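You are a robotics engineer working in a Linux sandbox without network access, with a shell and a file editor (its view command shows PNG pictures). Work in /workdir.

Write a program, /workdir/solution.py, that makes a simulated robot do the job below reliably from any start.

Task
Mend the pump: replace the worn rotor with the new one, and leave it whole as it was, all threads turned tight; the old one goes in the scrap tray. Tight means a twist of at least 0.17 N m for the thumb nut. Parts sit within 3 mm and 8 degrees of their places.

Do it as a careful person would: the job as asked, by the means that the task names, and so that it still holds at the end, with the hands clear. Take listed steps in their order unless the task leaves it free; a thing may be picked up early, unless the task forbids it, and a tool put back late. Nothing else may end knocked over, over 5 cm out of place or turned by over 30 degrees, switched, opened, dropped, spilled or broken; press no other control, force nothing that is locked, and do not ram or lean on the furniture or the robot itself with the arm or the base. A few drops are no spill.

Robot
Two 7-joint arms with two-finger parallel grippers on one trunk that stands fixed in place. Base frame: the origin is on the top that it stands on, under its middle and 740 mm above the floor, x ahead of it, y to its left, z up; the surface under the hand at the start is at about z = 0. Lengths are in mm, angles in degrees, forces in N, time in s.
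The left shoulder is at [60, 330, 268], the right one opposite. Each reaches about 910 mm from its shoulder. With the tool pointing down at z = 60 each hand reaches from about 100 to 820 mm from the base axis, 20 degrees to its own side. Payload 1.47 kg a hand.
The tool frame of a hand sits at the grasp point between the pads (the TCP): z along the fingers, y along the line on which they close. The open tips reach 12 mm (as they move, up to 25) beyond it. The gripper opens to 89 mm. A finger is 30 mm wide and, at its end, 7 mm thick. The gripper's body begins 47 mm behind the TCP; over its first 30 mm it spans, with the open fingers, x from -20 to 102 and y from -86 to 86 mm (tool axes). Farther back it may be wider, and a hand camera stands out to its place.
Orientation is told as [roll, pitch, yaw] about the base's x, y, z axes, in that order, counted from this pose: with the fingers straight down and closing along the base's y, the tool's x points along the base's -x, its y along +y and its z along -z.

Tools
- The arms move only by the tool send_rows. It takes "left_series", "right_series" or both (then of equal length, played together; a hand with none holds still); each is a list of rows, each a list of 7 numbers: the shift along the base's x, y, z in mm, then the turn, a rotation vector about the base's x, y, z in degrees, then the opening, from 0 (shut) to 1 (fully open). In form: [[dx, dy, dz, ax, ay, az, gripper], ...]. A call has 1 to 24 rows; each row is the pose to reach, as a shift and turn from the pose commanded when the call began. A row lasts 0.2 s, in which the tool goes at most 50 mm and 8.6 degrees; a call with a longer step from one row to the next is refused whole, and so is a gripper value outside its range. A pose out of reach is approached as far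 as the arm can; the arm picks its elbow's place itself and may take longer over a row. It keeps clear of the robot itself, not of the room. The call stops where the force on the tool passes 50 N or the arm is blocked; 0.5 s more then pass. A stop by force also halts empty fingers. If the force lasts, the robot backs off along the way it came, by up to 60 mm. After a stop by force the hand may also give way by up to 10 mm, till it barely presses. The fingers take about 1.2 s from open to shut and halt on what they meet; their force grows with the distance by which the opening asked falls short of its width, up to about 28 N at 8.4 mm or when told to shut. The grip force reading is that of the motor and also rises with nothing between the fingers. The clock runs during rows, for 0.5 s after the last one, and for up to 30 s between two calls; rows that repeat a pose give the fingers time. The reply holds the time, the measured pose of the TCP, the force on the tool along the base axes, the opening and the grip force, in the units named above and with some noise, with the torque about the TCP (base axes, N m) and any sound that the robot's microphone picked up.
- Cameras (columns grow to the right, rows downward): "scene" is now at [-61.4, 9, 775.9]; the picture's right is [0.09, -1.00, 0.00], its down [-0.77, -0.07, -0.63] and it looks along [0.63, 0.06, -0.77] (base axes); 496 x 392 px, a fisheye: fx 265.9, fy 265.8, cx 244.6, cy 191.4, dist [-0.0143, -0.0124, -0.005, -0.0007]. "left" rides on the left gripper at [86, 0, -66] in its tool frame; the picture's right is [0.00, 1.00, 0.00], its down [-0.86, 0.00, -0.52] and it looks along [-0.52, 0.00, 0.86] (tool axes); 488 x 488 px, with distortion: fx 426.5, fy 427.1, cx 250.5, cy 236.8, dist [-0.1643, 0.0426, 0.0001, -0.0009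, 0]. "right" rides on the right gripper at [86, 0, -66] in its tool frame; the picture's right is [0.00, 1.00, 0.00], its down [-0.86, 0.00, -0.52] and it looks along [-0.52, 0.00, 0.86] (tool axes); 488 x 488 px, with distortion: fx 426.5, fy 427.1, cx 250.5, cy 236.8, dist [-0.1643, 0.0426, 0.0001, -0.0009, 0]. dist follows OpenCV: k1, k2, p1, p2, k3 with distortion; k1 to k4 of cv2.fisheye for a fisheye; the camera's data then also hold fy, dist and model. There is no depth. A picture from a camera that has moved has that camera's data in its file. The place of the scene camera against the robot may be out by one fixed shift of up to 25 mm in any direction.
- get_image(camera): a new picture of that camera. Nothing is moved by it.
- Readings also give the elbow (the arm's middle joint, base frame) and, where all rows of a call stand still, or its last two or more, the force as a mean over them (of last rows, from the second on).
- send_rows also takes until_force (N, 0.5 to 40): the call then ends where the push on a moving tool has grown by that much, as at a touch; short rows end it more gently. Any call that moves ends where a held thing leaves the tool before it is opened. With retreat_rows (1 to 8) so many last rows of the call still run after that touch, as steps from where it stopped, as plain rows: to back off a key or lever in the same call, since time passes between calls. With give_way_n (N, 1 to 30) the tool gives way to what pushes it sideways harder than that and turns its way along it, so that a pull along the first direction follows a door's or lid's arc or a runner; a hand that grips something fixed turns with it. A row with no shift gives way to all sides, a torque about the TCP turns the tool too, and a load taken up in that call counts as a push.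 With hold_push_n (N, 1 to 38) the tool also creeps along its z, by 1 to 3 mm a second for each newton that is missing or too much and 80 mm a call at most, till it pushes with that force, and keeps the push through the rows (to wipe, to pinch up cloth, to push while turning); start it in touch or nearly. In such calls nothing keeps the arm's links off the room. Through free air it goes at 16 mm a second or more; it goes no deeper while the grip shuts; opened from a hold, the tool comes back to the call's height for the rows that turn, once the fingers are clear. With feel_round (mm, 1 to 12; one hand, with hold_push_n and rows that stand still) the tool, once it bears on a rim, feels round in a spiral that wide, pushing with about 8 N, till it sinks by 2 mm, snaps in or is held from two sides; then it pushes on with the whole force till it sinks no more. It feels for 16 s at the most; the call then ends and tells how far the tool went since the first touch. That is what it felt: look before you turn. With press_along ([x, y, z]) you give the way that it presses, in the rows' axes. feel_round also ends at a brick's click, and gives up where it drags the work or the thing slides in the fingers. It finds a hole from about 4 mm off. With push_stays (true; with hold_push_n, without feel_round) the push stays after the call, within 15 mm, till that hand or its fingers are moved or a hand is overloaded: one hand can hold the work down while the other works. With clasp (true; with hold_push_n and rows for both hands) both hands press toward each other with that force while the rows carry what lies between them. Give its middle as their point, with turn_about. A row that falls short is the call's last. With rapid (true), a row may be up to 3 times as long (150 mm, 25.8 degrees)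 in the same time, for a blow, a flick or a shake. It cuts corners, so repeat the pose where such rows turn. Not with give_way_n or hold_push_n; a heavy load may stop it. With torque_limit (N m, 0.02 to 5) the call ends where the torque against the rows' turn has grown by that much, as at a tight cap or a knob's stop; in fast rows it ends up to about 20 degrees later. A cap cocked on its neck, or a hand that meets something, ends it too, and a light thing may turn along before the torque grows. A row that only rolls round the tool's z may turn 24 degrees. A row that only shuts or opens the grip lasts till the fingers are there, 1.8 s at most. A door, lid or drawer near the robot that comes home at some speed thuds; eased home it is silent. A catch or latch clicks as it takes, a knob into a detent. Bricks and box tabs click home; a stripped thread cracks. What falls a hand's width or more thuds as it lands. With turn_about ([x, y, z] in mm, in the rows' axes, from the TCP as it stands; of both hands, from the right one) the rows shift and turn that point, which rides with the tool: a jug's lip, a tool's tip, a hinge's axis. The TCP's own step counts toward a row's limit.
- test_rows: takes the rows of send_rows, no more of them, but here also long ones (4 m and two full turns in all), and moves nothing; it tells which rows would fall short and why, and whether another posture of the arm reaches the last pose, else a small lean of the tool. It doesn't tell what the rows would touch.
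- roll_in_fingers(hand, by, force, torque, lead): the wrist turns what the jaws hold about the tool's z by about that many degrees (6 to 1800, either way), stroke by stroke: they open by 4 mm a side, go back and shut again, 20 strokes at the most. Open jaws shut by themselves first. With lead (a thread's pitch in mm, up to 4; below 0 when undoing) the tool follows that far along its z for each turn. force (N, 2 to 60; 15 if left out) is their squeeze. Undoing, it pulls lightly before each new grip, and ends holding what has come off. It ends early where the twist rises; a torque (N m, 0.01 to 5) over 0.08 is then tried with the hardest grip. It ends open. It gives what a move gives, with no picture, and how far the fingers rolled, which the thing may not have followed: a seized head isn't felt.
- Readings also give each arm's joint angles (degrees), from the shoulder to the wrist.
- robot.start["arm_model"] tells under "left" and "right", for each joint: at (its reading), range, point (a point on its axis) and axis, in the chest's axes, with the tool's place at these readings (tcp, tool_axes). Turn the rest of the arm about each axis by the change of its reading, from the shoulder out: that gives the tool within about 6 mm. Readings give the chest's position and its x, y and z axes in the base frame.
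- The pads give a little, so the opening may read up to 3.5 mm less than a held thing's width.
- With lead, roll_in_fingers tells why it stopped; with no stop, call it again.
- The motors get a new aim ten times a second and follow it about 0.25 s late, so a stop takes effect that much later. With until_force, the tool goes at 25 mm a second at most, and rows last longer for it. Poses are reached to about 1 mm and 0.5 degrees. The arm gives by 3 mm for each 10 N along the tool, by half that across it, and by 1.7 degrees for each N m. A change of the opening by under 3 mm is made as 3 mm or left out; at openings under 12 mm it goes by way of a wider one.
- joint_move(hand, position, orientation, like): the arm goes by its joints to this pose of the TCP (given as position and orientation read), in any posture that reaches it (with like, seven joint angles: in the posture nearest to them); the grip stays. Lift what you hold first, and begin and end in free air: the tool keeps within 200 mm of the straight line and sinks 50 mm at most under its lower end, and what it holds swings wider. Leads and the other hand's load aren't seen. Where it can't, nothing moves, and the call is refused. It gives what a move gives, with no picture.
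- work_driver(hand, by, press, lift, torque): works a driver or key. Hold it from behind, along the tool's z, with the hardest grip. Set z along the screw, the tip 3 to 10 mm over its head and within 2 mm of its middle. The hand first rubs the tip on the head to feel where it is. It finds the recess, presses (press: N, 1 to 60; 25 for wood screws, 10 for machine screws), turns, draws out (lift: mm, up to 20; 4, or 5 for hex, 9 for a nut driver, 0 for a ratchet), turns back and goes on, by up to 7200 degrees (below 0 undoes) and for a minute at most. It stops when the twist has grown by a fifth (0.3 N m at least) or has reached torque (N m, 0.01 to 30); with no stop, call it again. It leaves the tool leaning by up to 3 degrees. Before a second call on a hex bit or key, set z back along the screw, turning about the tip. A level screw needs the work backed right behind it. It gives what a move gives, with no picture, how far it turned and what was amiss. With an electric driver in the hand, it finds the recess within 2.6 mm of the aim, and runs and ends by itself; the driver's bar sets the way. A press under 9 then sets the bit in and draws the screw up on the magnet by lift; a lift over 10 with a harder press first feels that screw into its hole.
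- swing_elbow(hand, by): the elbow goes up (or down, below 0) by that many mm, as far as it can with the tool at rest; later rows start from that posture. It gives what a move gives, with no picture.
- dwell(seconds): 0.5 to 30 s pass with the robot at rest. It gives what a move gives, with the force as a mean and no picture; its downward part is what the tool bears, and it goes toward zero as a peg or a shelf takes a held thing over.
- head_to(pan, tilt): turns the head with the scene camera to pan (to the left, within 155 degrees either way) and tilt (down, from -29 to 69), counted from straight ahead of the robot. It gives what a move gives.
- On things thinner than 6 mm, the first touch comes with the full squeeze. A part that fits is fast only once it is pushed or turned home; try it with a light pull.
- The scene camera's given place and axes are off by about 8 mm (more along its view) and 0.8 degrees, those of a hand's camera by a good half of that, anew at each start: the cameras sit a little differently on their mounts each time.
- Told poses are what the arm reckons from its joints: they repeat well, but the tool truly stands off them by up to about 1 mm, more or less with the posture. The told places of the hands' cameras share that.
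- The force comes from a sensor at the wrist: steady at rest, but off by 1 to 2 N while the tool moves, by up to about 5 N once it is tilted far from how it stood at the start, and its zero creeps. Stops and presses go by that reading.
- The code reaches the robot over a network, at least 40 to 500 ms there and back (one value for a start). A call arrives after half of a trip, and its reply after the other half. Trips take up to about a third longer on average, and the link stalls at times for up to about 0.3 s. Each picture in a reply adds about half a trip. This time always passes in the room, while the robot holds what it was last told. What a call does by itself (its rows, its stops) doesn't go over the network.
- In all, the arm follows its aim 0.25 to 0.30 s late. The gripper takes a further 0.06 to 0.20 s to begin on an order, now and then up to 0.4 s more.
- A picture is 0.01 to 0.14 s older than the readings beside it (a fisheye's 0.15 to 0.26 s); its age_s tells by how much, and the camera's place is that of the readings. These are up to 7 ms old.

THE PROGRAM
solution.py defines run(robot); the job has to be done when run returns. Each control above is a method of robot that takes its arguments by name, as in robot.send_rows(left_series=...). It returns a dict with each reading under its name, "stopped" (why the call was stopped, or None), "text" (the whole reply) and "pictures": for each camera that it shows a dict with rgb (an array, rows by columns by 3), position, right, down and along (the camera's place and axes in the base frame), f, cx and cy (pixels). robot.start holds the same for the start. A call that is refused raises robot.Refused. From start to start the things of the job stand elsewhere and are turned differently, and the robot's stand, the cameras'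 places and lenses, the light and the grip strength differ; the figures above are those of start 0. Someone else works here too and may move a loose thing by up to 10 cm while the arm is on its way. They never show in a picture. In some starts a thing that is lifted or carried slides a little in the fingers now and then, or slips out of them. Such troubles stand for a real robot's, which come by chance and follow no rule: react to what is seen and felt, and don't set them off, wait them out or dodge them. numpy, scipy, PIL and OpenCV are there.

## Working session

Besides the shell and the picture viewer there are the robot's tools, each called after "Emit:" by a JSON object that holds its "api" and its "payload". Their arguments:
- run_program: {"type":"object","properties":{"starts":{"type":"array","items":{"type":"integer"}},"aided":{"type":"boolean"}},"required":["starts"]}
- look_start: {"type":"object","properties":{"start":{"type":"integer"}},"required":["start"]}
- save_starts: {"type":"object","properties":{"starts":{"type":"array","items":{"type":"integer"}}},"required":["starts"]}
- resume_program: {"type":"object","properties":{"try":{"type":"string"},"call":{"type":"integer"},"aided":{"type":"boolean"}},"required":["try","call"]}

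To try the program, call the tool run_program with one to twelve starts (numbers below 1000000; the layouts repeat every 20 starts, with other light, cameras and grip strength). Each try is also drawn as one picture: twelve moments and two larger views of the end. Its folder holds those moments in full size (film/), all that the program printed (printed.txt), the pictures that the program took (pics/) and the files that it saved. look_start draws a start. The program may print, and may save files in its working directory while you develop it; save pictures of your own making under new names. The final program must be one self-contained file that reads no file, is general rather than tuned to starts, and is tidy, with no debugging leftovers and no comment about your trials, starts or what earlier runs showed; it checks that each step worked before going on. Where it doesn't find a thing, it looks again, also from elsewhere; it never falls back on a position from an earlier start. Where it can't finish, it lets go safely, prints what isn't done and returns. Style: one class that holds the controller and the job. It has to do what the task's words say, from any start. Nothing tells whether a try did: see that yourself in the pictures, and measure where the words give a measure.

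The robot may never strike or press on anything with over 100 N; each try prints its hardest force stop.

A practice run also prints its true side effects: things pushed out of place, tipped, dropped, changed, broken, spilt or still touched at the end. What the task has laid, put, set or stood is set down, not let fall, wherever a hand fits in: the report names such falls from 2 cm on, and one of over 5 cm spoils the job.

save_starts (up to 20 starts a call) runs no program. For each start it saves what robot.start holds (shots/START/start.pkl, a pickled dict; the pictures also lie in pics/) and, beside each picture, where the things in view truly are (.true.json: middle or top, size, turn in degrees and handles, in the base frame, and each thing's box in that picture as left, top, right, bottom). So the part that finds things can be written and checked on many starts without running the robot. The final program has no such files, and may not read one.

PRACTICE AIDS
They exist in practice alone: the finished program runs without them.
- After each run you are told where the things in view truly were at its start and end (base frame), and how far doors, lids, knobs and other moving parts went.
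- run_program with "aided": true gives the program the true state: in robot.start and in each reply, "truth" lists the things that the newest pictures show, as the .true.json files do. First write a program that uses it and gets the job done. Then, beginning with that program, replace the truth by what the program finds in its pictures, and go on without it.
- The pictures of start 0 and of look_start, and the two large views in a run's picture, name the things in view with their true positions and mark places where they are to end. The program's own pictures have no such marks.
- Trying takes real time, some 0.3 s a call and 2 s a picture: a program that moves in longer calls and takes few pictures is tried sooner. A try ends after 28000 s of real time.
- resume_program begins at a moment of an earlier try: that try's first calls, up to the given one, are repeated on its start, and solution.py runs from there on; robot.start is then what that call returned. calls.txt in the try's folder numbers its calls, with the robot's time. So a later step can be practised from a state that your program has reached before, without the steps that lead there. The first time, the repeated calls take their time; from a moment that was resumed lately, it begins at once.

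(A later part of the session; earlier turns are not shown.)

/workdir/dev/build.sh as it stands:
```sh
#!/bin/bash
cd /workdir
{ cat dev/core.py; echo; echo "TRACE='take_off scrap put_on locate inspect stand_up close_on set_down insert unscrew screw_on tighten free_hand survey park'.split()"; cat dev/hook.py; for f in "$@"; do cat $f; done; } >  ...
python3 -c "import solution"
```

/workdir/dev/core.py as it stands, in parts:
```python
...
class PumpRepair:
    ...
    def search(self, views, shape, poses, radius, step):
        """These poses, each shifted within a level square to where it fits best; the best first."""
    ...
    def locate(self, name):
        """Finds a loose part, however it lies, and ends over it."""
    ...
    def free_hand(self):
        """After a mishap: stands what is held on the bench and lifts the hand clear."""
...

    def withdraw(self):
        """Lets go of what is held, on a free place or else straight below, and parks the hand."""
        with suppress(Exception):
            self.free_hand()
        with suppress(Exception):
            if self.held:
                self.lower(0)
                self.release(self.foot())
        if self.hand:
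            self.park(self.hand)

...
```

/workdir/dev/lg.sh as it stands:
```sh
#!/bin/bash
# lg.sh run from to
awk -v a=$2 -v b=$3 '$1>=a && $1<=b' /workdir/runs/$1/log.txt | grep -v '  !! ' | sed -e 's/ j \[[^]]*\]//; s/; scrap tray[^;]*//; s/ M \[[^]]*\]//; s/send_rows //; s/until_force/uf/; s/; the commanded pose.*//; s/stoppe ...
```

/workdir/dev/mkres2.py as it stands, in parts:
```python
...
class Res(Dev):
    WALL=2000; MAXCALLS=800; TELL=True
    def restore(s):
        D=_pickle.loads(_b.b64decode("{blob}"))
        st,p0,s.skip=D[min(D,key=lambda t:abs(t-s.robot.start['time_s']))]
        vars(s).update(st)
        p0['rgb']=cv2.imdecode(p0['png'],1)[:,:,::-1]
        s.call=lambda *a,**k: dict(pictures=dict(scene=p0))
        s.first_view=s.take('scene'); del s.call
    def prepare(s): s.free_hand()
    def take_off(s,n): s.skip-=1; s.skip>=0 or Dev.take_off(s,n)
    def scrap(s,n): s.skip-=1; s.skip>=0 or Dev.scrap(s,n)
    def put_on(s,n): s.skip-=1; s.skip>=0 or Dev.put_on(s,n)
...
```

Emit:
{"api": "run_program", "payload": {"starts": [144,145,146,147,148,149,150,151,153,157,158,159], "aided": true}}

```text
start 144: the program ran to its end; ended at 717 s after 279 calls; force stops 0; side effects: none; picture: runs/038_start144/film.png
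truly, at the start (base frame, mm): new rotor middle [250.0, -258.0, 18.0], turned 114.0 degrees; pump cover middle [360.0, -50.0, 87.0], turned -90.0 degrees; thumb nut middle [360.0, 2.0, 89.0], turned -90.0 degrees; thumb nut middle [360.0, -102.0, 89.0], turned -90.0 degrees; worn rotor middle [360.0, -50.0, 74.0], turned -90.0 degrees; scrap tray top [340.0, 200.0, 4.0], turned -90.0 degrees; leaflet middle [689.0, -138.0, 133.0], turned -100.0 degrees; scrap tray middle [340.0, 200.0, 14.0], turned -90.0 degrees
truly, at the end (base frame, mm): new rotor middle [360.0, -50.0, 74.0], turned 180.0 degrees; pump cover middle [360.0, -50.0, 87.0], turned -90.0 degrees; thumb nut middle [360.0, 2.0, 88.0], turned 81.0 degrees; thumb nut middle [360.0, -102.0, 88.0], turned 68.0 degrees; worn rotor middle [340.0, 200.0, 22.0], turned -60.0 degrees; scrap tray top [340.0, 200.0, 4.0], turned -90.0 degrees; scrap tray middle [340.0, 200.0, 14.0], turned -90.0 degrees
Could not take the left nut off: the left nut is not in the fingers.
  97  278.5 DROP cover [-109 -28 104]
Could not take the cover off: the cover is not in the fingers.
 102  284.8 FOUND cover at [-116 -26 13] tilt 0 in 2 calls 
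 112  312.7 DROP worn rotor [-8 94 144]
Could not put the worn rotor in the tray: the worn rotor is not in the fingers.
 127  332.7 FOUND worn rotor at [-2 50 95] tilt 8 in 10 calls 
The pump is mended.
 279  716.9 END wall 947

start 145: the program ran to its end; ended at 887 s after 338 calls; force stops 0; side effects: none; picture: runs/038_start145/film.png
truly, at the start (base frame, mm): new rotor middle [136.0, -43.0, 18.0], turned 12.0 degrees; pump cover middle [310.0, -50.0, 87.0], turned -90.0 degrees; thumb nut middle [310.0, 2.0, 89.0], turned -90.0 degrees; thumb nut middle [310.0, -102.0, 89.0], turned -90.0 degrees; worn rotor middle [310.0, -50.0, 74.0], turned -90.0 degrees; scrap tray top [290.0, 200.0, 4.0], turned -90.0 degrees; leaflet middle [531.0, 35.0, 133.0], turned -85.0 degrees; scrap tray middle [290.0, 200.0, 14.0], turned -90.0 degrees
truly, at the end (base frame, mm): new rotor middle [310.0, -50.0, 74.0], turned -180.0 degrees; pump cover middle [311.0, -50.0, 87.0], turned -90.0 degrees; thumb nut middle [310.0, 2.0, 88.0], turned 34.0 degrees; thumb nut middle [310.0, -102.0, 88.0], turned 81.0 degrees; worn rotor middle [288.0, 200.0, 22.0], turned 120.0 degrees; scrap tray top [290.0, 200.0, 4.0], turned -90.0 degrees; scrap tray middle [290.0, 200.0, 14.0], turned -90.0 degrees
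  91  262.5 DROP cover [26 -92 132]
Could not take the cover off: the cover is not in the fingers.
 116  344.9 FOUND cover at [93 -63 15] tilt 3 in 22 calls 
 122  376.7 DROP cover [89 -62 122]
Could not take the cover off: the cover is not in the fingers.
 131  393.3 FOUND cover at [99 -62 15] tilt 3 in 6 calls 
 156  462.3 DROP worn rotor [1 1 126]
Could not put the worn rotor in the tray: the worn rotor is not in the fingers.
 167  477.9 FOUND worn rotor at [0 0 74] tilt 0 in 6 calls WRONG e 3.8 tilt 11
 233  630.3 DROP right nut [19 -136 69]
Could not screw the right nut on: the right nut is not in the fingers.
 245  652.7 FOUND right nut at [26 -158 10] tilt 0 in 9 calls 
The pump is mended.
 338  887.3 END wall 1201

start 146: the program ran to its end; ended at 605 s after 244 calls; force stops 0; side effects: none; picture: runs/038_start146/film.png
truly, at the start (base frame, mm): new rotor middle [450.0, -273.0, 18.0], turned 152.0 degrees; pump cover middle [310.0, -50.0, 87.0], turned -90.0 degrees; thumb nut middle [310.0, 2.0, 89.0], turned -90.0 degrees; thumb nut middle [310.0, -102.0, 89.0], turned -90.0 degrees; worn rotor middle [310.0, -50.0, 74.0], turned -90.0 degrees; scrap tray top [290.0, 200.0, 4.0], turned -90.0 degrees; leaflet middle [605.0, 77.0, 133.0], turned -78.0 degrees; scrap tray middle [290.0, 200.0, 14.0], turned -90.0 degrees
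truly, at the end (base frame, mm): new rotor middle [310.0, -50.0, 74.0], turned -180.0 degrees; pump cover middle [310.0, -50.0, 87.0], turned -90.0 degrees; thumb nut middle [310.0, 2.0, 88.0], turned 37.0 degrees; thumb nut middle [310.0, -102.0, 88.0], turned 83.0 degrees; worn rotor middle [290.0, 199.0, 22.0], turned -60.0 degrees; scrap tray top [290.0, 200.0, 4.0], turned -90.0 degrees; scrap tray middle [290.0, 200.0, 14.0], turned -90.0 degrees
 143  359.1 DROP cover [1 0 132]
Could not put the cover on: the cover is not in the fingers.
 152  370.2 FOUND cover at [0 -1 87] tilt 0 in 6 calls 
The pump is mended.
 244  605.2 END wall 836

start 147: the program ran to its end; ended at 885 s after 348 calls; force stops 0; side effects: none; picture: runs/038_start147/film.png
truly, at the start (base frame, mm): new rotor middle [279.0, -41.0, 18.0], turned -51.0 degrees; pump cover middle [360.0, 100.0, 87.0], turned -90.0 degrees; thumb nut middle [360.0, 152.0, 89.0], turned -90.0 degrees; thumb nut middle [360.0, 48.0, 89.0], turned -90.0 degrees; worn rotor middle [360.0, 100.0, 74.0], turned -90.0 degrees; scrap tray top [340.0, 350.0, 4.0], turned -90.0 degrees; scrap tray middle [340.0, 350.0, 14.0], turned -90.0 degrees; leaflet middle [658.0, 210.0, 133.0], turned -99.0 degrees
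truly, at the end (base frame, mm): new rotor middle [360.0, 100.0, 74.0], turned -1.0 degrees; pump cover middle [361.0, 100.0, 87.0], turned -90.0 degrees; thumb nut middle [360.0, 152.0, 88.0], turned 140.0 degrees; thumb nut middle [360.0, 48.0, 88.0], turned 94.0 degrees; worn rotor middle [339.0, 349.0, 22.0], turned -29.0 degrees; scrap tray top [340.0, 350.0, 4.0], turned -90.0 degrees; scrap tray middle [340.0, 350.0, 14.0], turned -90.0 degrees
  82  234.7 DROP left nut [0 52 134]
Could not take the left nut off: the left nut is not in the fingers.
  91  246.1 FOUND left nut at [-0 52 93] tilt 0 in 6 calls 
 116  334.9 DROP left nut [-29 35 134]
Could not take the left nut off: the left nut is not in the fingers.
 125  345.8 FOUND left nut at [-0 52 93] tilt 0 in 6 calls 
 174  491.4 DROP worn rotor [-0 0 145]
Could not put the worn rotor in the tray: the worn rotor is not in the fingers.
 210  567.3 DROP new rotor [-1 0 144]
Could not put the new rotor in: the new rotor is not in the fingers.
 219  577.9 FOUND new rotor at [-26 -51 92] tilt 0 in 6 calls 
The pump is mended.
 348  885.1 END wall 1235

start 148: the program ran to its end; ended at 617 s after 258 calls; force stops 0; side effects: none; picture: runs/038_start148/film.png
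truly, at the start (base frame, mm): new rotor middle [371.0, -171.0, 18.0], turned 62.0 degrees; pump cover middle [310.0, 0.0, 87.0], turned -90.0 degrees; thumb nut middle [310.0, 52.0, 89.0], turned -90.0 degrees; thumb nut middle [310.0, -52.0, 89.0], turned -90.0 degrees; worn rotor middle [310.0, 0.0, 74.0], turned -90.0 degrees; scrap tray top [290.0, 250.0, 4.0], turned -90.0 degrees; leaflet middle [575.0, -89.0, 133.0], turned -102.0 degrees; scrap tray middle [290.0, 250.0, 14.0], turned -90.0 degrees
truly, at the end (base frame, mm): new rotor middle [310.0, 0.0, 74.0], turned -180.0 degrees; pump cover middle [310.0, 0.0, 87.0], turned -90.0 degrees; thumb nut middle [310.0, 52.0, 88.0], turned 76.0 degrees; thumb nut middle [310.0, -52.0, 88.0], turned 77.0 degrees; worn rotor middle [289.0, 249.0, 22.0], turned -60.0 degrees; scrap tray top [290.0, 250.0, 4.0], turned -90.0 degrees; scrap tray middle [290.0, 250.0, 14.0], turned -90.0 degrees
  91  252.1 DROP cover [-27 -20 132]
Could not take the cover off: the cover is not in the fingers.
 100  262.6 FOUND cover at [0 -0 87] tilt 0 in 6 calls 
 141  352.5 DROP new rotor [2 -0 142]
Could not put the new rotor in: the new rotor is not in the fingers.
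 150  363.2 FOUND new rotor at [0 -0 74] tilt 0 in 6 calls 
The pump is mended.
 258  617.0 END wall 941

start 149: the program ran to its end; ended at 566 s after 239 calls; force stops 0; side effects: none; picture: runs/038_start149/film.png
truly, at the start (base frame, mm): new rotor middle [202.0, -65.0, 18.0], turned -114.0 degrees; pump cover middle [310.0, -50.0, 87.0], turned -90.0 degrees; thumb nut middle [310.0, 2.0, 89.0], turned -90.0 degrees; thumb nut middle [310.0, -102.0, 89.0], turned -90.0 degrees; worn rotor middle [310.0, -50.0, 74.0], turned -90.0 degrees; scrap tray top [290.0, 200.0, 4.0], turned -90.0 degrees; scrap tray middle [290.0, 200.0, 14.0], turned -90.0 degrees; leaflet middle [657.0, -104.0, 133.0], turned -90.0 degrees
truly, at the end (base frame, mm): new rotor middle [310.0, -50.0, 74.0], turned -90.0 degrees; pump cover middle [310.0, -50.0, 87.0], turned -90.0 degrees; thumb nut middle [310.0, 2.0, 88.0], turned 90.0 degrees; thumb nut middle [310.0, -102.0, 88.0], turned 78.0 degrees; worn rotor middle [290.0, 200.0, 22.0], turned -60.0 degrees; scrap tray top [290.0, 200.0, 4.0], turned -90.0 degrees; scrap tray middle [290.0, 200.0, 14.0], turned -90.0 degrees
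 126  317.6 DROP new rotor [1 -0 144]
Could not put the new rotor in: the new rotor is not in the fingers.
 135  327.8 FOUND new rotor at [0 -0 74] tilt 0 in 6 calls 
The pump is mended.
 239  566.5 END wall 813

start 150: the program ran to its end; ended at 801 s after 346 calls; force stops 0; side effects: none; picture: runs/038_start150/film.png
truly, at the start (base frame, mm): new rotor middle [234.0, -233.0, 18.0], turned -89.0 degrees; pump cover middle [360.0, 0.0, 87.0], turned -90.0 degrees; thumb nut middle [360.0, 52.0, 89.0], turned -90.0 degrees; thumb nut middle [360.0, -52.0, 89.0], turned -90.0 degrees; worn rotor middle [360.0, 0.0, 74.0], turned -90.0 degrees; scrap tray top [340.0, 250.0, 4.0], turned -90.0 degrees; scrap tray middle [340.0, 250.0, 14.0], turned -90.0 degrees; leaflet middle [696.0, -125.0, 133.0], turned -90.0 degrees
truly, at the end (base frame, mm): new rotor middle [360.0, 0.0, 74.0], turned 0.0 degrees; pump cover middle [360.0, -1.0, 87.0], turned -90.0 degrees; thumb nut middle [360.0, 52.0, 88.0], turned 72.0 degrees; thumb nut middle [360.0, -52.0, 88.0], turned 83.0 degrees; worn rotor middle [339.0, 256.0, 22.0], turned -45.0 degrees; scrap tray top [340.0, 257.0, 4.0], turned -89.0 degrees; scrap tray middle [340.0, 257.0, 14.0], turned -89.0 degrees
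  91  244.0 DROP cover [-28 -10 131]
Could not take the cover off: the cover is not in the fingers.
 100  254.5 FOUND cover at [0 0 87] tilt 0 in 6 calls 
 106  270.5 DROP cover [-29 -10 132]
Could not take the cover off: the cover is not in the fingers.
 115  281.0 FOUND cover at [0 0 87] tilt 0 in 6 calls 
 136  332.3 DROP worn rotor [-10 132 143]
Could not put the worn rotor in the tray: the worn rotor is not in the fingers.
 148  355.3 FOUND worn rotor at [-4 152 17] tilt 126 in 7 calls 
Could not put the worn rotor in the tray: the worn rotor does not come free.
 165  388.8 FOUND worn rotor at [-5 152 16] tilt 125 in 6 calls 
 187  443.9 FOUND worn rotor at [15 168 17] tilt 126 in 9 calls 
The pump is mended.
 346  801.3 END wall 1044

start 151: the program ran to its end; ended at 794 s after 303 calls; force stops 0; side effects: none; picture: runs/038_start151/film.png
truly, at the start (base frame, mm): new rotor middle [233.0, -246.0, 18.0], turned 113.0 degrees; pump cover middle [310.0, 0.0, 87.0], turned -90.0 degrees; thumb nut middle [310.0, 52.0, 89.0], turned -90.0 degrees; thumb nut middle [310.0, -52.0, 89.0], turned -90.0 degrees; worn rotor middle [310.0, 0.0, 74.0], turned -90.0 degrees; scrap tray top [290.0, 250.0, 4.0], turned -90.0 degrees; leaflet middle [554.0, -85.0, 133.0], turned -74.0 degrees; scrap tray middle [290.0, 250.0, 14.0], turned -90.0 degrees
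truly, at the end (base frame, mm): new rotor middle [310.0, 0.0, 74.0], turned 180.0 degrees; pump cover middle [310.0, 0.0, 87.0], turned -90.0 degrees; thumb nut middle [310.0, 52.0, 88.0], turned 69.0 degrees; thumb nut middle [310.0, -52.0, 88.0], turned 158.0 degrees; worn rotor middle [289.0, 249.0, 22.0], turned -60.0 degrees; scrap tray top [290.0, 250.0, 4.0], turned -90.0 degrees; scrap tray middle [290.0, 250.0, 14.0], turned -90.0 degrees
  54  157.4 DROP right nut [-0 -135 127]
Could not take the right nut off: the right nut is not in the fingers.
  68  184.6 FOUND right nut at [85 -245 13] tilt 90 in 11 calls 
 121  340.1 DROP cover [-59 -35 132]
Could not take the cover off: the cover is not in the fingers.
 130  353.8 FOUND cover at [-122 -28 15] tilt 2 in 6 calls 
 175  474.3 DROP new rotor [0 -0 139]
Could not put the new rotor in: the new rotor is not in the fingers.
 187  498.7 FOUND new rotor at [-0 -0 74] tilt 0 in 9 calls 
 198  524.0 DROP cover [0 -0 133]
Could not put the cover on: the cover is not in the fingers.
 207  537.3 FOUND cover at [-0 -0 87] tilt 0 in 6 calls 
The pump is mended.
 303  793.6 END wall 1020

start 153: the program ran to its end; ended at 1104 s after 408 calls; force stops 0; side effects: none; picture: runs/038_start153/film.png
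truly, at the start (base frame, mm): new rotor middle [459.0, -266.0, 18.0], turned -167.0 degrees; pump cover middle [360.0, -100.0, 87.0], turned -90.0 degrees; thumb nut middle [360.0, -48.0, 89.0], turned -90.0 degrees; thumb nut middle [360.0, -152.0, 89.0], turned -90.0 degrees; worn rotor middle [360.0, -100.0, 74.0], turned -90.0 degrees; scrap tray top [340.0, 150.0, 4.0], turned -90.0 degrees; scrap tray middle [340.0, 150.0, 14.0], turned -90.0 degrees
truly, at the end (base frame, mm): new rotor middle [360.0, -100.0, 74.0], turned 90.0 degrees; pump cover middle [360.0, -99.0, 87.0], turned -90.0 degrees; thumb nut middle [360.0, -48.0, 88.0], turned 65.0 degrees; thumb nut middle [360.0, -152.0, 88.0], turned -46.0 degrees; worn rotor middle [341.0, 150.0, 22.0], turned 6.0 degrees; scrap tray top [340.0, 150.0, 4.0], turned -90.0 degrees
Could not take the right nut off: the right nut is not in the fingers.
 107  329.8 DROP worn rotor [-1 32 144]
Could not put the worn rotor in the tray: the worn rotor is not in the fingers.
Could not put the worn rotor in the tray: the worn rotor is not in the fingers.
 139  405.1 FOUND worn rotor at [-181 -34 17] tilt 126 in 10 calls 
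 161  454.2 FOUND worn rotor at [-157 -16 17] tilt 126 in 6 calls 
 185  504.5 FOUND worn rotor at [-118 -46 17] tilt 126 in 7 calls 
 206  557.9 FOUND worn rotor at [-96 -59 17] tilt 126 in 6 calls 
 226  611.3 FOUND worn rotor at [-110 -37 23] tilt 90 in 6 calls 
 264  721.3 DROP new rotor [77 -126 87]
Could not put the new rotor in: the new rotor is not in the fingers.
 271  733.9 FOUND new rotor at [103 -164 18] tilt 0 in 4 calls 
 290  781.3 DROP cover [-169 155 75]
Could not put the cover on: the cover is not in the fingers.
 295  788.4 FOUND cover at [-171 153 13] tilt 0 in 2 calls 
 320  852.2 DROP right nut [1 -51 133]
Could not screw the right nut on: the right nut is not in the fingers.
 329  866.0 FOUND right nut at [0 -52 93] tilt 0 in 6 calls 
The pump is mended.
 408 1104.0 END wall 1488

start 157: the program ran to its end; ended at 810 s after 341 calls; force stops 0; side effects: none; picture: runs/038_start157/film.png
truly, at the start (base frame, mm): new rotor middle [242.0, -210.0, 18.0], turned 110.0 degrees; pump cover middle [310.0, -50.0, 87.0], turned -90.0 degrees; thumb nut middle [310.0, 2.0, 89.0], turned -90.0 degrees; thumb nut middle [310.0, -102.0, 89.0], turned -90.0 degrees; worn rotor middle [310.0, -50.0, 74.0], turned -90.0 degrees; scrap tray top [290.0, 200.0, 4.0], turned -90.0 degrees; scrap tray middle [290.0, 200.0, 14.0], turned -90.0 degrees; leaflet middle [580.0, -174.0, 133.0], turned -100.0 degrees
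truly, at the end (base frame, mm): new rotor middle [310.0, -50.0, 74.0], turned -180.0 degrees; pump cover middle [310.0, -49.0, 87.0], turned -90.0 degrees; thumb nut middle [310.0, 2.0, 88.0], turned 171.0 degrees; thumb nut middle [310.0, -102.0, 88.0], turned 74.0 degrees; worn rotor middle [290.0, 201.0, 22.0], turned 31.0 degrees; scrap tray top [290.0, 200.0, 4.0], turned -90.0 degrees; scrap tray middle [290.0, 200.0, 14.0], turned -90.0 degrees
 105  294.0 DROP worn rotor [-11 133 88]
Could not put the worn rotor in the tray: the worn rotor is not in the fingers.
 210  521.2 DROP left nut [4 51 131]
Could not screw the left nut on: the left nut is not in the fingers.
 237  572.0 FOUND left nut at [-186 67 10] tilt 180 in 24 calls WRONG e 2.3 tilt 172
 244  595.1 DROP left nut [-174 73 57]
Could not screw the left nut on: the left nut is not in the fingers.
 253  608.1 FOUND left nut at [-181 71 10] tilt 180 in 6 calls 
 273  652.8 FOUND left nut at [-121 66 13] tilt 90 in 6 calls 
The pump is mended.
 341  810.2 END wall 1078

start 158: the program ran to its end; ended at 594 s after 238 calls; force stops 0; side effects: none; picture: runs/038_start158/film.png
truly, at the start (base frame, mm): new rotor middle [356.0, -121.0, 18.0], turned -148.0 degrees; pump cover middle [310.0, 100.0, 87.0], turned -90.0 degrees; thumb nut middle [310.0, 152.0, 89.0], turned -90.0 degrees; thumb nut middle [310.0, 48.0, 89.0], turned -90.0 degrees; worn rotor middle [310.0, 100.0, 74.0], turned -90.0 degrees; scrap tray top [290.0, 350.0, 4.0], turned -90.0 degrees; leaflet middle [541.0, 53.0, 133.0], turned -86.0 degrees; scrap tray middle [290.0, 350.0, 14.0], turned -90.0 degrees
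truly, at the end (base frame, mm): new rotor middle [356.0, -121.0, 18.0], turned -148.0 degrees; pump cover middle [156.0, 45.0, 13.0], turned -63.0 degrees; thumb nut middle [193.0, 65.0, 10.0], turned 122.0 degrees; thumb nut middle [297.0, -55.0, 10.0], turned 129.0 degrees; worn rotor middle [310.0, 100.0, 74.0], turned -90.0 degrees; scrap tray top [290.0, 350.0, 4.0], turned -90.0 degrees; scrap tray middle [290.0, 350.0, 14.0], turned -90.0 degrees
  55  149.4 DROP right nut [-12 -154 57]
Could not take the right nut off: the right nut is not in the fingers.
  64  159.7 FOUND right nut at [-13 -156 10] tilt 0 in 6 calls 
  89  248.9 DROP left nut [-119 -47 70]
Could not take the left nut off: the left nut is not in the fingers.
 100  261.2 FOUND left nut at [-109 -20 10] tilt 180 in 8 calls 
 108  282.1 DROP left nut [-113 -34 78]
Could not take the left nut off: the left nut is not in the fingers.
 119  296.9 FOUND left nut at [-91 -41 13] tilt 90 in 8 calls 
 150  364.5 DROP cover [-85 -108 132]
Could not take the cover off: the cover is not in the fingers.
 162  397.1 FOUND cover at [-154 -56 13] tilt 180 in 9 calls WRONG e 20.1 tilt 1
Could not take the cover off: the fingers did not get hold of the cover.
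 176  433.8 FOUND cover at [-154 -56 13] tilt 180 in 6 calls WRONG e 19.6 tilt 1
Could not take the cover off: the fingers did not get hold of the cover.
 189  466.4 FOUND cover at [-154 -56 13] tilt 180 in 6 calls WRONG e 19.7 tilt 1
Could not take the cover off: the fingers did not get hold of the cover.
 202  498.6 FOUND cover at [-154 -56 13] tilt 180 in 6 calls WRONG e 19.8 tilt 1
Could not take the cover off: the fingers did not get hold of the cover.
 215  530.5 FOUND cover at [-154 -56 13] tilt 180 in 6 calls WRONG e 19.5 tilt 1
Could not take the cover off: the fingers did not get hold of the cover.
 228  562.6 FOUND cover at [-154 -56 13] tilt 180 in 6 calls WRONG e 19.7 tilt 1
Could not take the cover off: the fingers did not get hold of the cover.
Not done: take the cover off, put the worn rotor in the tray, put the new rotor in, put the cover on, screw the right nut on, screw the left nut on
 238  593.9 END wall 810

start 159: the program ran to its end; ended at 625 s after 233 calls; force stops 0; side effects: none; picture: runs/038_start159/film.png
truly, at the start (base frame, mm): new rotor middle [422.0, 83.0, 18.0], turned -145.0 degrees; pump cover middle [360.0, -50.0, 87.0], turned -90.0 degrees; thumb nut middle [360.0, 2.0, 89.0], turned -90.0 degrees; thumb nut middle [360.0, -102.0, 89.0], turned -90.0 degrees; worn rotor middle [360.0, -50.0, 74.0], turned -90.0 degrees; scrap tray top [340.0, 200.0, 4.0], turned -90.0 degrees; scrap tray middle [340.0, 200.0, 14.0], turned -90.0 degrees; leaflet middle [624.0, 25.0, 133.0], turned -95.0 degrees
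truly, at the end (base frame, mm): new rotor middle [422.0, 83.0, 18.0], turned -145.0 degrees; pump cover middle [243.0, -67.0, 13.0], turned -90.0 degrees; thumb nut middle [290.0, 25.0, 10.0], turned 151.0 degrees; worn rotor middle [250.0, 24.0, 17.0], turned -138.0 degrees; scrap tray top [340.0, 200.0, 4.0], turned -90.0 degrees; scrap tray middle [340.0, 200.0, 14.0], turned -90.0 degrees
  82  250.4 DROP left nut [-88 57 70]
Could not take the left nut off: the left nut is not in the fingers.
  91  262.1 FOUND left nut at [-89 55 10] tilt 0 in 6 calls 
  96  277.9 DROP cover [-0 0 132]
Could not take the cover off: the cover is not in the fingers.
 105  290.1 FOUND cover at [-1 1 87] tilt 0 in 6 calls 
Could not take the cover off: the cover is not in the fingers.
 125  338.7 DROP worn rotor [-6 68 146]
Could not put the worn rotor in the tray: the worn rotor is not in the fingers.
 136  354.6 FOUND worn rotor at [8 -11 74] tilt 180 in 6 calls WRONG e 20.8 tilt 3
Could not put the worn rotor in the tray: the fingers did not get hold of the worn rotor.
 152  399.9 FOUND worn rotor at [8 -11 74] tilt 180 in 6 calls 
 170  461.3 FOUND worn rotor at [-111 75 17] tilt 126 in 6 calls 
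Could not put the worn rotor in the tray: the fingers met something on the way to the worn rotor.
 186  506.5 FOUND worn rotor at [-111 75 17] tilt 126 in 6 calls 
Could not put the worn rotor in the tray: the fingers met something on the way to the worn rotor.
 199  536.9 FOUND worn rotor at [-111 75 17] tilt 126 in 6 calls 
Could not put the worn rotor in the tray: the fingers met something on the way to the worn rotor.
 212  567.6 FOUND worn rotor at [-111 75 17] tilt 126 in 6 calls 
Could not put the worn rotor in the tray: the fingers met something on the way to the worn rotor.
 225  598.0 FOUND worn rotor at [-111 75 17] tilt 126 in 6 calls 
Could not put the worn rotor in the tray: the fingers met something on the way to the worn rotor.
Not done: put the worn rotor in the tray, put the new rotor in, put the cover on, screw the right nut on, screw the left nut on
 233  624.9 END wall 900
```

```bash
cd /workdir; cp dev/core_v6.py solution.py
```

```text
(no output)
```

```bash
cd /workdir; bash dev/lg.sh 038_start159 150 188 260 | grep -v match | cut -c1-250
```

```text
 150  397.2 PIC 27 left new rotor [422 83 0] y-145 t0; pump cover [243 -67 0] y-90 t0; thumb nut [288 27 0] y151 t0; thumb nut [357 -209 0] y126 t0; worn rotor [369 -62 56] y58 t180
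 151  399.9 l  p [360.9 -50.8 200.2] o [-0.1 -0.2 -118.9] F [-0.3 0.2 0.5] w 88.7 g 0.0 
 152  399.9 PIC 28 left new rotor [422 83 0] y-145 t0; pump cover [243 -67 0] y-90 t0; thumb nut [288 27 0] y151 t0; thumb nut [357 -209 0] y126 t0; worn rotor [369 -62 56] y58 t180
 152  399.9    examine worn rotor [369.0 -63.3 92.7 -180.0 -0.0 178.3] tilt 178 q 0.75 (10 s)
 152  399.9 FOUND worn rotor at [8 -11 74] tilt 180 in 6 calls 
 153  399.9 test_rows [9 -9 -94 -29 8 29 1] every row is in reach
 153  399.9 >> close_on worn rotor [369.0 -63.3 92.7 -180.0 -0.0 178.3] [369.01 -59.76 106.3  270.3  -30.     0.  ] 0.65 32 54
 154  422.8 l  p [369.0 -60.0 150.2] o [0.0 -30.0 -89.8] F [-1.9 0.7 -0.6] w 58.1 g 0.0 
 155  425.6 l {'uf': 6} p [369.4 -60.4 106.1] o [0.0 -29.9 -89.9] F [-2.1 0.6 -0.7] w 58.1 g 0.1 
 156  427.6 l  p [369.3 -60.1 106.2] o [0.1 -29.9 -89.9] F [-1.9 0.6 -0.3] w 45.2 g 27.2 
 157  431.2 l {'uf': 15} p [369.2 -61.1 148.5] o [0.0 -29.9 -89.9] F [-2.0 0.8 -1.0] w 45.2 g 27.1 
 158  431.2 test_rows [-119 126 -117 0 -110 -143 0] every row is in reach
 158  431.2 >> set_down [250  66] 90.00 45.00
 159  437.0 l  p [250.3 64.4 89.9] o [0.0 13.9 -146.4] F [0.8 0.3 0.9] w 45.2 g 27.6 
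 160  443.9 l  p [249.8 65.1 89.6] o [0.0 44.9 90.1] F [-2.6 0.7 -1.6] w 45.2 g 26.6 
 161  446.9 l {'uf': 6} p [250.1 65.0 41.1] o [-0.1 44.9 90.2] F [-2.9 0.9 -1.3] w 45.2 g 27.2 
 162  448.9 l {'uf': 3} p [250.1 64.6 32.3] o [-0.1 45.0 90.1] F [-3.0 0.4 0.0] w 45.2 g 27.3 row 6  TOUCH
 163  450.4 l  p [250.1 64.7 32.3] o [-0.1 45.0 90.1] F [-2.8 0.7 -1.1] w 59.2 g 0.1 
 164  452.1 l  p [250.0 64.4 150.0] o [-0.1 44.8 90.2] F [-3.2 0.9 -1.4] w 59.2 g 0.1 
 164  452.1 >> locate worn rotor
 164  452.1 >> inspect worn rotor [250.15  34.94]
 165  455.0 l  p [250.4 33.3 149.7] o [0.0 0.0 89.5] F [-0.4 0.0 0.7] w 43.9 g 0.1 
 166  455.0 PIC 29 left new rotor [422 83 0] y-145 t0; pump cover [243 -67 0] y-90 t0; thumb nut [288 27 0] y151 t0; thumb nut [357 -209 0] y126 t0; worn rotor [250 24 -20] y-138 t126
 167  457.9 l  p [250.7 33.1 150.1] o [0.1 -0.1 -179.4] F [0.0 0.4 0.5] w 43.9 g 0.1 left hand out of reach, approached as far as the arm can: row 6 (row 6: the arm would meet the robot's body; short by 0.0 mm and 8.0 degrees)
 168  457.9 PIC 30 left new rotor [422 83 0] y-145 t0; pump cover [243 -67 0] y-90 t0; thumb nut [288 27 0] y151 t0; thumb nut [357 -209 0] y126 t0; worn rotor [250 24 -20] y-138 t126
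 169  461.3 l  p [250.7 32.1 150.1] o [-0.1 -0.4 -29.5] F [-0.2 -0.2 0.9] w 43.9 g 0.0 
 170  461.3 PIC 31 left new rotor [422 83 0] y-145 t0; pump cover [243 -67 0] y-90 t0; thumb nut [288 27 0] y151 t0; thumb nut [357 -209 0] y126 t0; worn rotor [250 24 -20] y-138 t126
 170  461.3    examine worn rotor [250.1 36.9 26.4 0.9 -0.7 127.4] tilt 127 q 0.67 (2 s)
 170  461.3 FOUND worn rotor at [-111 75 17] tilt 126 in 6 calls 
 171  461.3 test_rows [-1 9 -115 -6 11 121 0] every row is in reach
 171  461.3 >> close_on worn rotor [250.1 36.9 26.4 0.9 -0.7 127.4] [250.01  40.79  35.5   91.47  10.     0.  ] 0.65 32 54
 172  470.4 l  p [250.0 41.2 149.8] o [0.0 10.1 91.7] F [-0.8 0.4 0.2] w 58.1 g 0.1 
 173  475.9 l {'uf': 6} p [250.0 41.9 40.3] o [0.0 10.0 91.5] F [-0.8 0.3 0.2] w 58.1 g 0.0 
 174  477.3 l {'uf': 6} p [250.7 41.1 39.0] o [-0.4 10.3 91.6] F [-1.4 0.9 3.1] w 58.5 g 1.1 row 1  TOUCH
 174  477.3 >> free_hand
 175  479.1 l  p [249.5 42.0 149.2] o [0.0 10.3 91.7] F [-0.6 0.4 0.0] w 58.1 g 0.1 
 175  479.1 >> scrap worn rotor
 175  479.1 >> locate tray
 175  479.1 >> park left
 176  480.5 l  p [249.8 41.3 199.1] o [0.0 10.3 91.7] F [-0.9 0.3 0.0] w 58.1 g 0.1 
 177  485.5 l  p [259.2 500.8 318.8] o [-0.2 0.2 91.6] F [-0.2 0.0 0.7] w 88.7 g 0.0 
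 178  491.2 joint_move l  p [259.9 498.9 320.5] o [0.0 0.1 85.3] F [-0.3 0.4 0.6] w 88.7 g 0.1 
 178  491.2 >> inspect tray [340.26 199.09]
 179  495.6 l  p [339.9 198.1 150.3] o [0.1 0.2 -0.3] F [-0.3 0.3 0.9] w 44.5 g 0.0 
 180  495.6 PIC 32 left new rotor [422 83 0] y-145 t0; pump cover [243 -67 0] y-90 t0; thumb nut [289 27 0] y151 t0; thumb nut [357 -209 0] y126 t0; worn rotor [250 24 -20] y-138 t126
 180  495.6 >> stand_up worn rotor
 180  495.6 >> locate worn rotor
 180  495.6 >> inspect worn rotor [250.11  36.92]
 181  499.8 l  p [251.0 36.7 150.3] o [0.0 -0.2 90.2] F [-0.1 0.7 0.9] w 44.5 g 0.1 
 182  499.8 PIC 33 left new rotor [422 83 0] y-145 t0; pump cover [243 -67 0] y-90 t0; thumb nut [289 27 0] y151 t0; thumb nut [357 -209 0] y126 t0; worn rotor [250 24 -20] y-138 t126
 183  502.8 l  p [250.0 32.8 149.7] o [-0.1 0.0 -149.7] F [-0.4 0.4 0.8] w 44.5 g 0.1 
 184  502.8 PIC 34 left new rotor [422 83 0] y-145 t0; pump cover [243 -67 0] y-90 t0; thumb nut [289 27 0] y151 t0; thumb nut [357 -209 0] y126 t0; worn rotor [250 24 -20] y-138 t126
 185  506.5 l  p [251.1 32.6 149.5] o [0.0 0.0 -30.2] F [-0.2 0.2 0.6] w 44.5 g 0.0 
 186  506.5 PIC 35 left new rotor [422 83 0] y-145 t0; pump cover [243 -67 0] y-90 t0; thumb nut [289 27 0] y151 t0; thumb nut [357 -209 0] y126 t0; worn rotor [250 24 -20] y-138 t126
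 186  506.5    examine worn rotor [250.2 36.9 26.5 33.2 34.2 137.4] tilt 128 q 0.71 (2 s)
 186  506.5 FOUND worn rotor at [-111 75 17] tilt 126 in 6 calls 
 187  506.5 test_rows [-1 8 -114 -6 10 121 0] every row is in reach
 187  506.5 >> close_on worn rotor [250.2 36.9 26.5 33.2 34.2 137.4] [250.08  40.78  35.62  91.69  10.     0.  ] 0.65 32 54
 188  515.8 l  p [249.3 40.9 150.4] o [0.1 10.1 92.0] F [-1.0 0.1 0.4] w 58.5 g 0.2 
```

```bash
cd /workdir; bash dev/lg.sh 038_start158 150 170 260 | cut -c1-250
```

```text
 150  364.5 r  p [225.0 -7.4 132.4] o [-0.4 0.0 3.8] F [0.0 -0.2 -0.1] w 34.0 g 0.0 
 150  364.5 DROP cover [-85 -108 132]
 151  365.9 r  p [225.0 -7.4 132.3] o [-0.4 0.0 3.8] F [0.2 0.0 -0.4] w 0.0 g 21.4 
 151  365.9 >> free_hand
 152  367.6 r  p [225.0 -7.4 132.3] o [-0.4 0.0 3.8] F [0.0 0.0 -0.1] w 44.0 g 0.0 
 153  368.7 r  p [225.6 -7.4 150.0] o [0.2 0.0 3.8] F [0.0 -0.1 -0.3] w 44.0 g 0.2 
 153  368.7 >> take_off cover
 153  368.7 >> stand_up cover
 153  368.7 >> locate cover
 153  368.7 >> park right
 154  369.9 r  p [225.8 -6.8 200.8] o [0.2 -0.1 3.8] F [0.2 -0.1 -0.3] w 44.0 g 0.0 
 155  375.4 r  p [260.2 -499.7 320.2] o [0.2 -0.1 3.8] F [0.4 -0.2 -0.3] w 88.8 g 0.0 
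 156  384.8 joint_move r  p [260.1 -499.7 319.8] o [0.1 -0.2 -85.4] F [0.3 -0.1 -0.2] w 88.8 g 0.0 
 156  384.8 >> inspect cover [224.16  -7.54]
 157  390.4 r  p [223.2 -6.8 150.1] o [-0.2 0.1 3.7] F [-0.5 0.3 -0.3] w 44.0 g 0.1 
 158  390.4 PIC 28 right new rotor [356 -121 0] y-148 t0; pump cover [156 45 0] y-63 t180; thumb nut [193 65 0] y122 t0; thumb nut [297 -55 0] y129 t0; worn rotor [310 100 56] y-90 t0
 158  390.4    match cover [164.6 47.0 0.0 27.1 0.0 0.0] q 0.29
 158  390.4    match cover [208.3 12.6 0.0 1.1 0.0 0.0] q 0.11
 159  394.8 r  p [177.1 30.4 150.0] o [0.0 -0.2 -101.1] F [0.2 -0.1 -0.1] w 44.0 g 0.1 
 160  394.8 PIC 29 right new rotor [356 -121 0] y-148 t0; pump cover [156 45 0] y-63 t180; thumb nut [193 65 0] y122 t0; thumb nut [297 -55 0] y129 t0; worn rotor [310 100 56] y-90 t0
 161  397.1 r  p [174.9 29.7 149.6] o [0.0 0.4 138.5] F [0.0 -0.1 -0.3] w 44.0 g 0.0 
 162  397.1 PIC 30 right new rotor [356 -121 0] y-148 t0; pump cover [156 45 0] y-63 t180; thumb nut [193 65 0] y122 t0; thumb nut [297 -55 0] y129 t0; worn rotor [310 100 56] y-90 t0
 162  397.1    examine cover [156.3 45.4 20.6 27.1 0.7 -0.1] tilt 1 q 0.57 (6 s)
 162  397.1 FOUND cover at [-154 -56 13] tilt 180 in 9 calls WRONG e 20.1 tilt 1
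 163  397.1 test_rows [-19 15 -96 -0 0 178 0] every row is in reach
 163  397.1 >> close_on cover [156.3 45.4 20.6 27.1 0.7 -0.1] [156.52  45.48  53.57 -43.35   0.     0.  ] 0.45 14.20 36.20
 164  412.4 r  p [157.7 45.0 150.3] o [0.0 -0.4 -50.9] F [0.1 -0.2 -0.4] w 40.0 g 0.1 
 165  413.2 r  p [156.9 45.8 150.2] o [0.1 -0.4 -43.3] F [0.2 0.0 -0.5] w 40.0 g 0.1 
 166  418.1 r {'uf': 6} p [157.0 45.9 53.4] o [0.0 -0.4 -43.4] F [0.1 0.1 0.2] w 40.0 g 0.0 
 167  419.7 r  p [156.7 45.4 53.5] o [0.0 -0.4 -43.4] F [0.2 -0.2 0.0] w 0.0 g 21.3 
 168  421.4 r  p [156.8 45.4 53.4] o [0.0 -0.4 -43.4] F [0.2 -0.1 0.0] w 40.0 g 0.1 
 168  421.4 >> free_hand
 169  422.6 r  p [156.8 45.4 53.4] o [0.0 -0.4 -43.4] F [0.1 0.1 0.3] w 44.8 g 0.0 
 170  424.2 r  p [156.1 46.3 150.1] o [0.3 0.0 -43.0] F [-0.1 -0.4 -0.4] w 44.8 g 0.1 
 170  424.2 >> take_off cover
 170  424.2 >> stand_up cover
 170  424.2 >> locate cover
 170  424.2 >> inspect cover [156.35  45.37]
```

```bash
cd /workdir/dev; python3 - <<'EOF'
s=open('core.py').read()
def rep(a,b):
    global s
    assert s.count(a)==1,(s.count(a),a)
    s=s.replace(a,b)
rep('''    def withdraw(self):''','''    def take_stock(self):
        """Looks afresh for all loose parts, in case one lies in the way unnoticed."""
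        for name in sorted(set(self.where) - self.fitted):
            with suppress(RuntimeError):
                self.locate(name)

    def withdraw(self):''')
rep('''                    self.free_hand()
                step(*arguments)
''','''                    self.free_hand()
                if failures == 2:
                    self.take_stock()
                step(*arguments)
''')
open('core.py','w').write(s)
EOF
cd ..; python3 dev/mkres2.py 038_start159:174:3; sed -i 's/MAXCALLS=800/MAXCALLS=400/' dev/resume.py; bash dev/build.sh dev/resume.py
```

```text
038_start159 (174, 'free_hand') 477.3
```

Emit:
{"api": "resume_program", "payload": {"try": "038_start159", "call": 174, "aided": true}}

```text
start 159: the program ran to its end; ended at 1017 s after 227 calls; force stops 0; side effects: none; picture: runs/039_start159/film.png
truly, at the start (base frame, mm): new rotor middle [422.0, 83.0, 18.0], turned -145.0 degrees; pump cover middle [360.0, -50.0, 87.0], turned -90.0 degrees; thumb nut middle [360.0, 2.0, 89.0], turned -90.0 degrees; thumb nut middle [360.0, -102.0, 89.0], turned -90.0 degrees; worn rotor middle [360.0, -50.0, 74.0], turned -90.0 degrees; scrap tray top [340.0, 200.0, 4.0], turned -90.0 degrees; scrap tray middle [340.0, 200.0, 14.0], turned -90.0 degrees; leaflet middle [624.0, 25.0, 133.0], turned -95.0 degrees
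truly, at the end (base frame, mm): new rotor middle [360.0, -50.0, 74.0], turned -90.0 degrees; pump cover middle [360.0, -51.0, 87.0], turned -90.0 degrees; thumb nut middle [360.0, 2.0, 93.0], turned 30.0 degrees; thumb nut middle [360.0, -102.0, 88.0], turned 92.0 degrees; worn rotor middle [340.0, 200.0, 22.0], turned -150.0 degrees; scrap tray top [340.0, 200.0, 4.0], turned -90.0 degrees; scrap tray middle [340.0, 200.0, 14.0], turned -90.0 degrees; leaflet middle [624.0, 25.0, 133.0], turned -95.0 degrees
 186  508.1    examine worn rotor [250.4 36.9 26.7 -31.3 -35.2 138.3] tilt 128 q 0.72 (2 s)
Could not put the worn rotor in the tray: the fingers met something on the way to the worn rotor.
 199  543.4    examine worn rotor [250.3 37.4 26.5 32.0 34.9 135.2] tilt 126 q 0.75 (2 s)
Could not put the worn rotor in the tray: the fingers met something on the way to the worn rotor.
 217  583.4    examine left nut [289.2 25.0 -0.3 -0.0 4.5 -0.0] tilt 4 q 0.68 (0 s)
 225  598.4    examine right nut [357.3 -209.8 -0.6 0.0 -1.4 0.0] tilt 1 q 0.98 (0 s)
 236  627.1    examine worn rotor [250.1 36.9 26.7 1.2 -0.9 127.7] tilt 128 q 0.67 (1 s)
 245  645.4    examine worn rotor [250.3 37.2 26.8 -180.0 2.1 -126.1] tilt 126 q 0.75 (2 s)
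 254  670.9    examine left nut [289.3 25.0 -0.2 -0.0 3.9 -0.9] tilt 4 q 0.67 (0 s)
 277  731.9    examine worn rotor [250.4 37.2 26.6 -30.4 -35.7 136.6] tilt 126 q 0.73 (1 s)
 340  872.0    examine right nut [357.3 -209.9 -0.1 0.0 -1.3 0.3] tilt 1 q 0.97 (0 s)
 386  988.7    examine left nut [206.5 155.1 -0.3 -0.0 -0.2 -0.6] tilt 1 q 0.97 (0 s)
CRASH ~~~^^^^^^^^^^^^^^^^^^^
  File "solution.py", line 489, in follow
    reply = self.call('send_rows', **{hand + '_series': rows}, **limit)
  File "solution.py", line 1375, in call
    if _time.time() - s.t0 > s.WALL or s.calls > s.MAXCALLS: raise KeyboardInterrupt('watchdog')
                                                             ^^^^^^^^^^^^^^^^^^^^^^^^^^^^^^^^^^^
KeyboardInterrupt: watchdog

 401 1017.2 END wall 670
```

```bash
cd /workdir; cp dev/core_v6.py solution.py
```

```text
(no output)
```

```bash
cd /workdir; python3 - <<'EOF'
import ast,re
s=open('dev/core.py').read(); t=ast.parse(s)
names=[n.name for n in ast.walk(t) if isinstance(n,ast.FunctionDef)]
consts=[x.id for n in t.body if isinstance(n,ast.Assign) for tg in n.targets for x in ast.walk(tg) if isinstance(x,ast.Name)]
print('unused:',[n for n in names+consts if len(re.findall(r'\b'+n+r'\b',s))<2])
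for f in ast.walk(t):
    if isinstance(f,ast.FunctionDef):
        st={x.id for x in ast.walk(f) if isinstance(x,ast.Name) and isinstance(x.ctx,ast.Store)}
        ld={x.id for x in ast.walk(f) if isinstance(x,ast.Name) and isinstance(x.ctx,ast.Load)}
        args={a.arg for a in f.args.args}-{'self'}
        if (st|args)-ld-{'_'}: print(f.name,(st|args)-ld-{'_'})
print('long',[i for i,l in enumerate(s.split('\n')) if len(l)>104], 'lines',s.count('\n'))
print([l for l in s.split('\n') if re.search(r'truth|open\(|pickle|TODO|debug|start \d',l)])
EOF
diff dev/core_v5.py dev/core.py; cp dev/core.py dev/core_v7.py; cp dev/core.py solution.py; python3 -c "import solution"
```

```text
unused: ['__init__']
long [] lines 1355
[]
164a165,169
>     def silhouette(self, name):
>         """A part's shape without the marks that tell how it is turned."""
>         bodies = self.shape(PARTS[name]['kind'])
>         return {body: rest for body, rest in bodies.items() if 'pin' not in body}
> 
409,410c414
<         part, corners = PARTS[name], self.bulk(name)
<         shape = {body: rest for body, rest in self.shape(part['kind']).items() if 'pin' not in body}
---
>         part, shape, corners = PARTS[name], self.silhouette(name), self.bulk(name)
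912a917,927
>     def inspect_pump(self, name, xy):
>         """Looks for a part that may have fallen on to the pump, or straight into its seat."""
>         views = [self.look(name, xy, 200, anew) for anew in (False, True, True)]
>         seat = self.pump[self.hand] @ self.seat_of(name)
>         _, quality = self.fit(views, self.silhouette(name),
>                               lambda v: [view['eye'] @ seat @ self.pose(*v) for view in views],
>                               (0.3, 0.3, 0.5), reaches=(3, 2))
>         if quality > FOUND and PARTS[name] is not NUT:
>             return seat, quality, views[-1]
>         return *self.examine(views, name, xy, range(62, 87, 6), 72), views[-1]
> 
920,921c935
<             views = [self.look(name, xy, 200, anew) for anew in (False, True, True)]
<             return *self.examine(views, name, xy, range(62, 87, 6), 72), views[-1]
---
>             return self.inspect_pump(name, xy)
990c1004
<     def grasp(self, name, pose):
---
>     def grasp(self, name, pose, costs=None):
994c1008
<         yaw = self.stance(xy, z, self.obstacles(name), self.yaw_of(pose), self.squarely(part))
---
>         yaw = self.stance(xy, z, self.obstacles(name), self.yaw_of(pose), costs or self.squarely(part))
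996a1011,1015
>     def pick_up(self, name, pose):
>         """Takes a part however it lies."""
>         aims, opening = self.awkward_grasps(name, pose)
>         self.close_on(name, pose, self.reachable(aims), opening / SPAN, opening - 26, opening - 4)
> 
1027c1046,1049
<         """Stands the held part on a level surface, by touch."""
---
>         """Stands the held part on a level surface, by touch.
> 
>         A touch at the wrong height may mean a thing in the way, or a part that hangs lower.
>         """
1030c1052
<         if not self.lower(z + 10) or self.lower(z - 12, 3, 3):
---
>         if not self.lower(z + 10) or self.lower(z - 30, 3, 3):
1031a1054
>             self.hold[2, 3] += z - self.aim[self.hand][2]
1063a1087,1100
>     def hangs(self, name, pose):
>         """Whether a nut has caught on one of the studs."""
>         foot = (inv(self.pump['right']) @ pose)[:2, 3]
>         return PARTS[name] is NUT and norm(abs(foot) - (0, STUD_Y)) < 4 and self.tilt_of(pose) < 50
> 
>     def neighbour(self, name):
>         """The loose part next to this one, which keeps the fingers from it."""
>         xy, others = self.where[name][:2, 3], set(self.where) - self.fitted
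>         gaps = {other: norm(self.where[other][:2, 3] - xy) - norm(PARTS[other]['half'])
>                 for other in others - {name, 'tray', 'worn rotor'}}
>         if min(gaps.values(), default=99) > 70:
>             raise RuntimeError(f'the fingers do not get at the {name}')
>         return min(gaps, key=gaps.get)
> 
1065c1102,1105
<         """Finds a loose part and, unless it has fallen into its place, sees that it can be taken."""
---
>         """Finds a loose part and, unless it has fallen into its place, sees that it can be taken.
> 
>         A nut that hangs askew on a stud is pinched upright, whereupon its thread may catch.
>         """
1072,1073c1112,1122
<             aims, opening = self.awkward_grasps(name, pose)
<             self.close_on(name, pose, self.reachable(aims), opening / SPAN, opening - 26, opening - 4)
---
>             if self.hangs(name, pose):
>                 upright = self.pose(*pose[:2, 3], THREAD_Z + 1, self.heading(pose[:3, 2]))
>                 self.grasp(name, upright, {90: 0, 270: 0})
>                 if self.is_caught():
>                     self.release(THREAD_Z)
>                     continue
>             elif self.awkward_grasps(name, pose)[0]:
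>                 self.pick_up(name, pose)
>             else:
>                 other = self.neighbour(name)
>                 self.pick_up(other, self.locate(other))
1260a1310,1315
>     def take_stock(self):
>         """Looks afresh for all loose parts, in case one lies in the way unnoticed."""
>         for name in sorted(set(self.where) - self.fitted):
>             with suppress(RuntimeError):
>                 self.locate(name)
> 
1287a1343,1344
>                 if failures == 2:
>                     self.take_stock()
```

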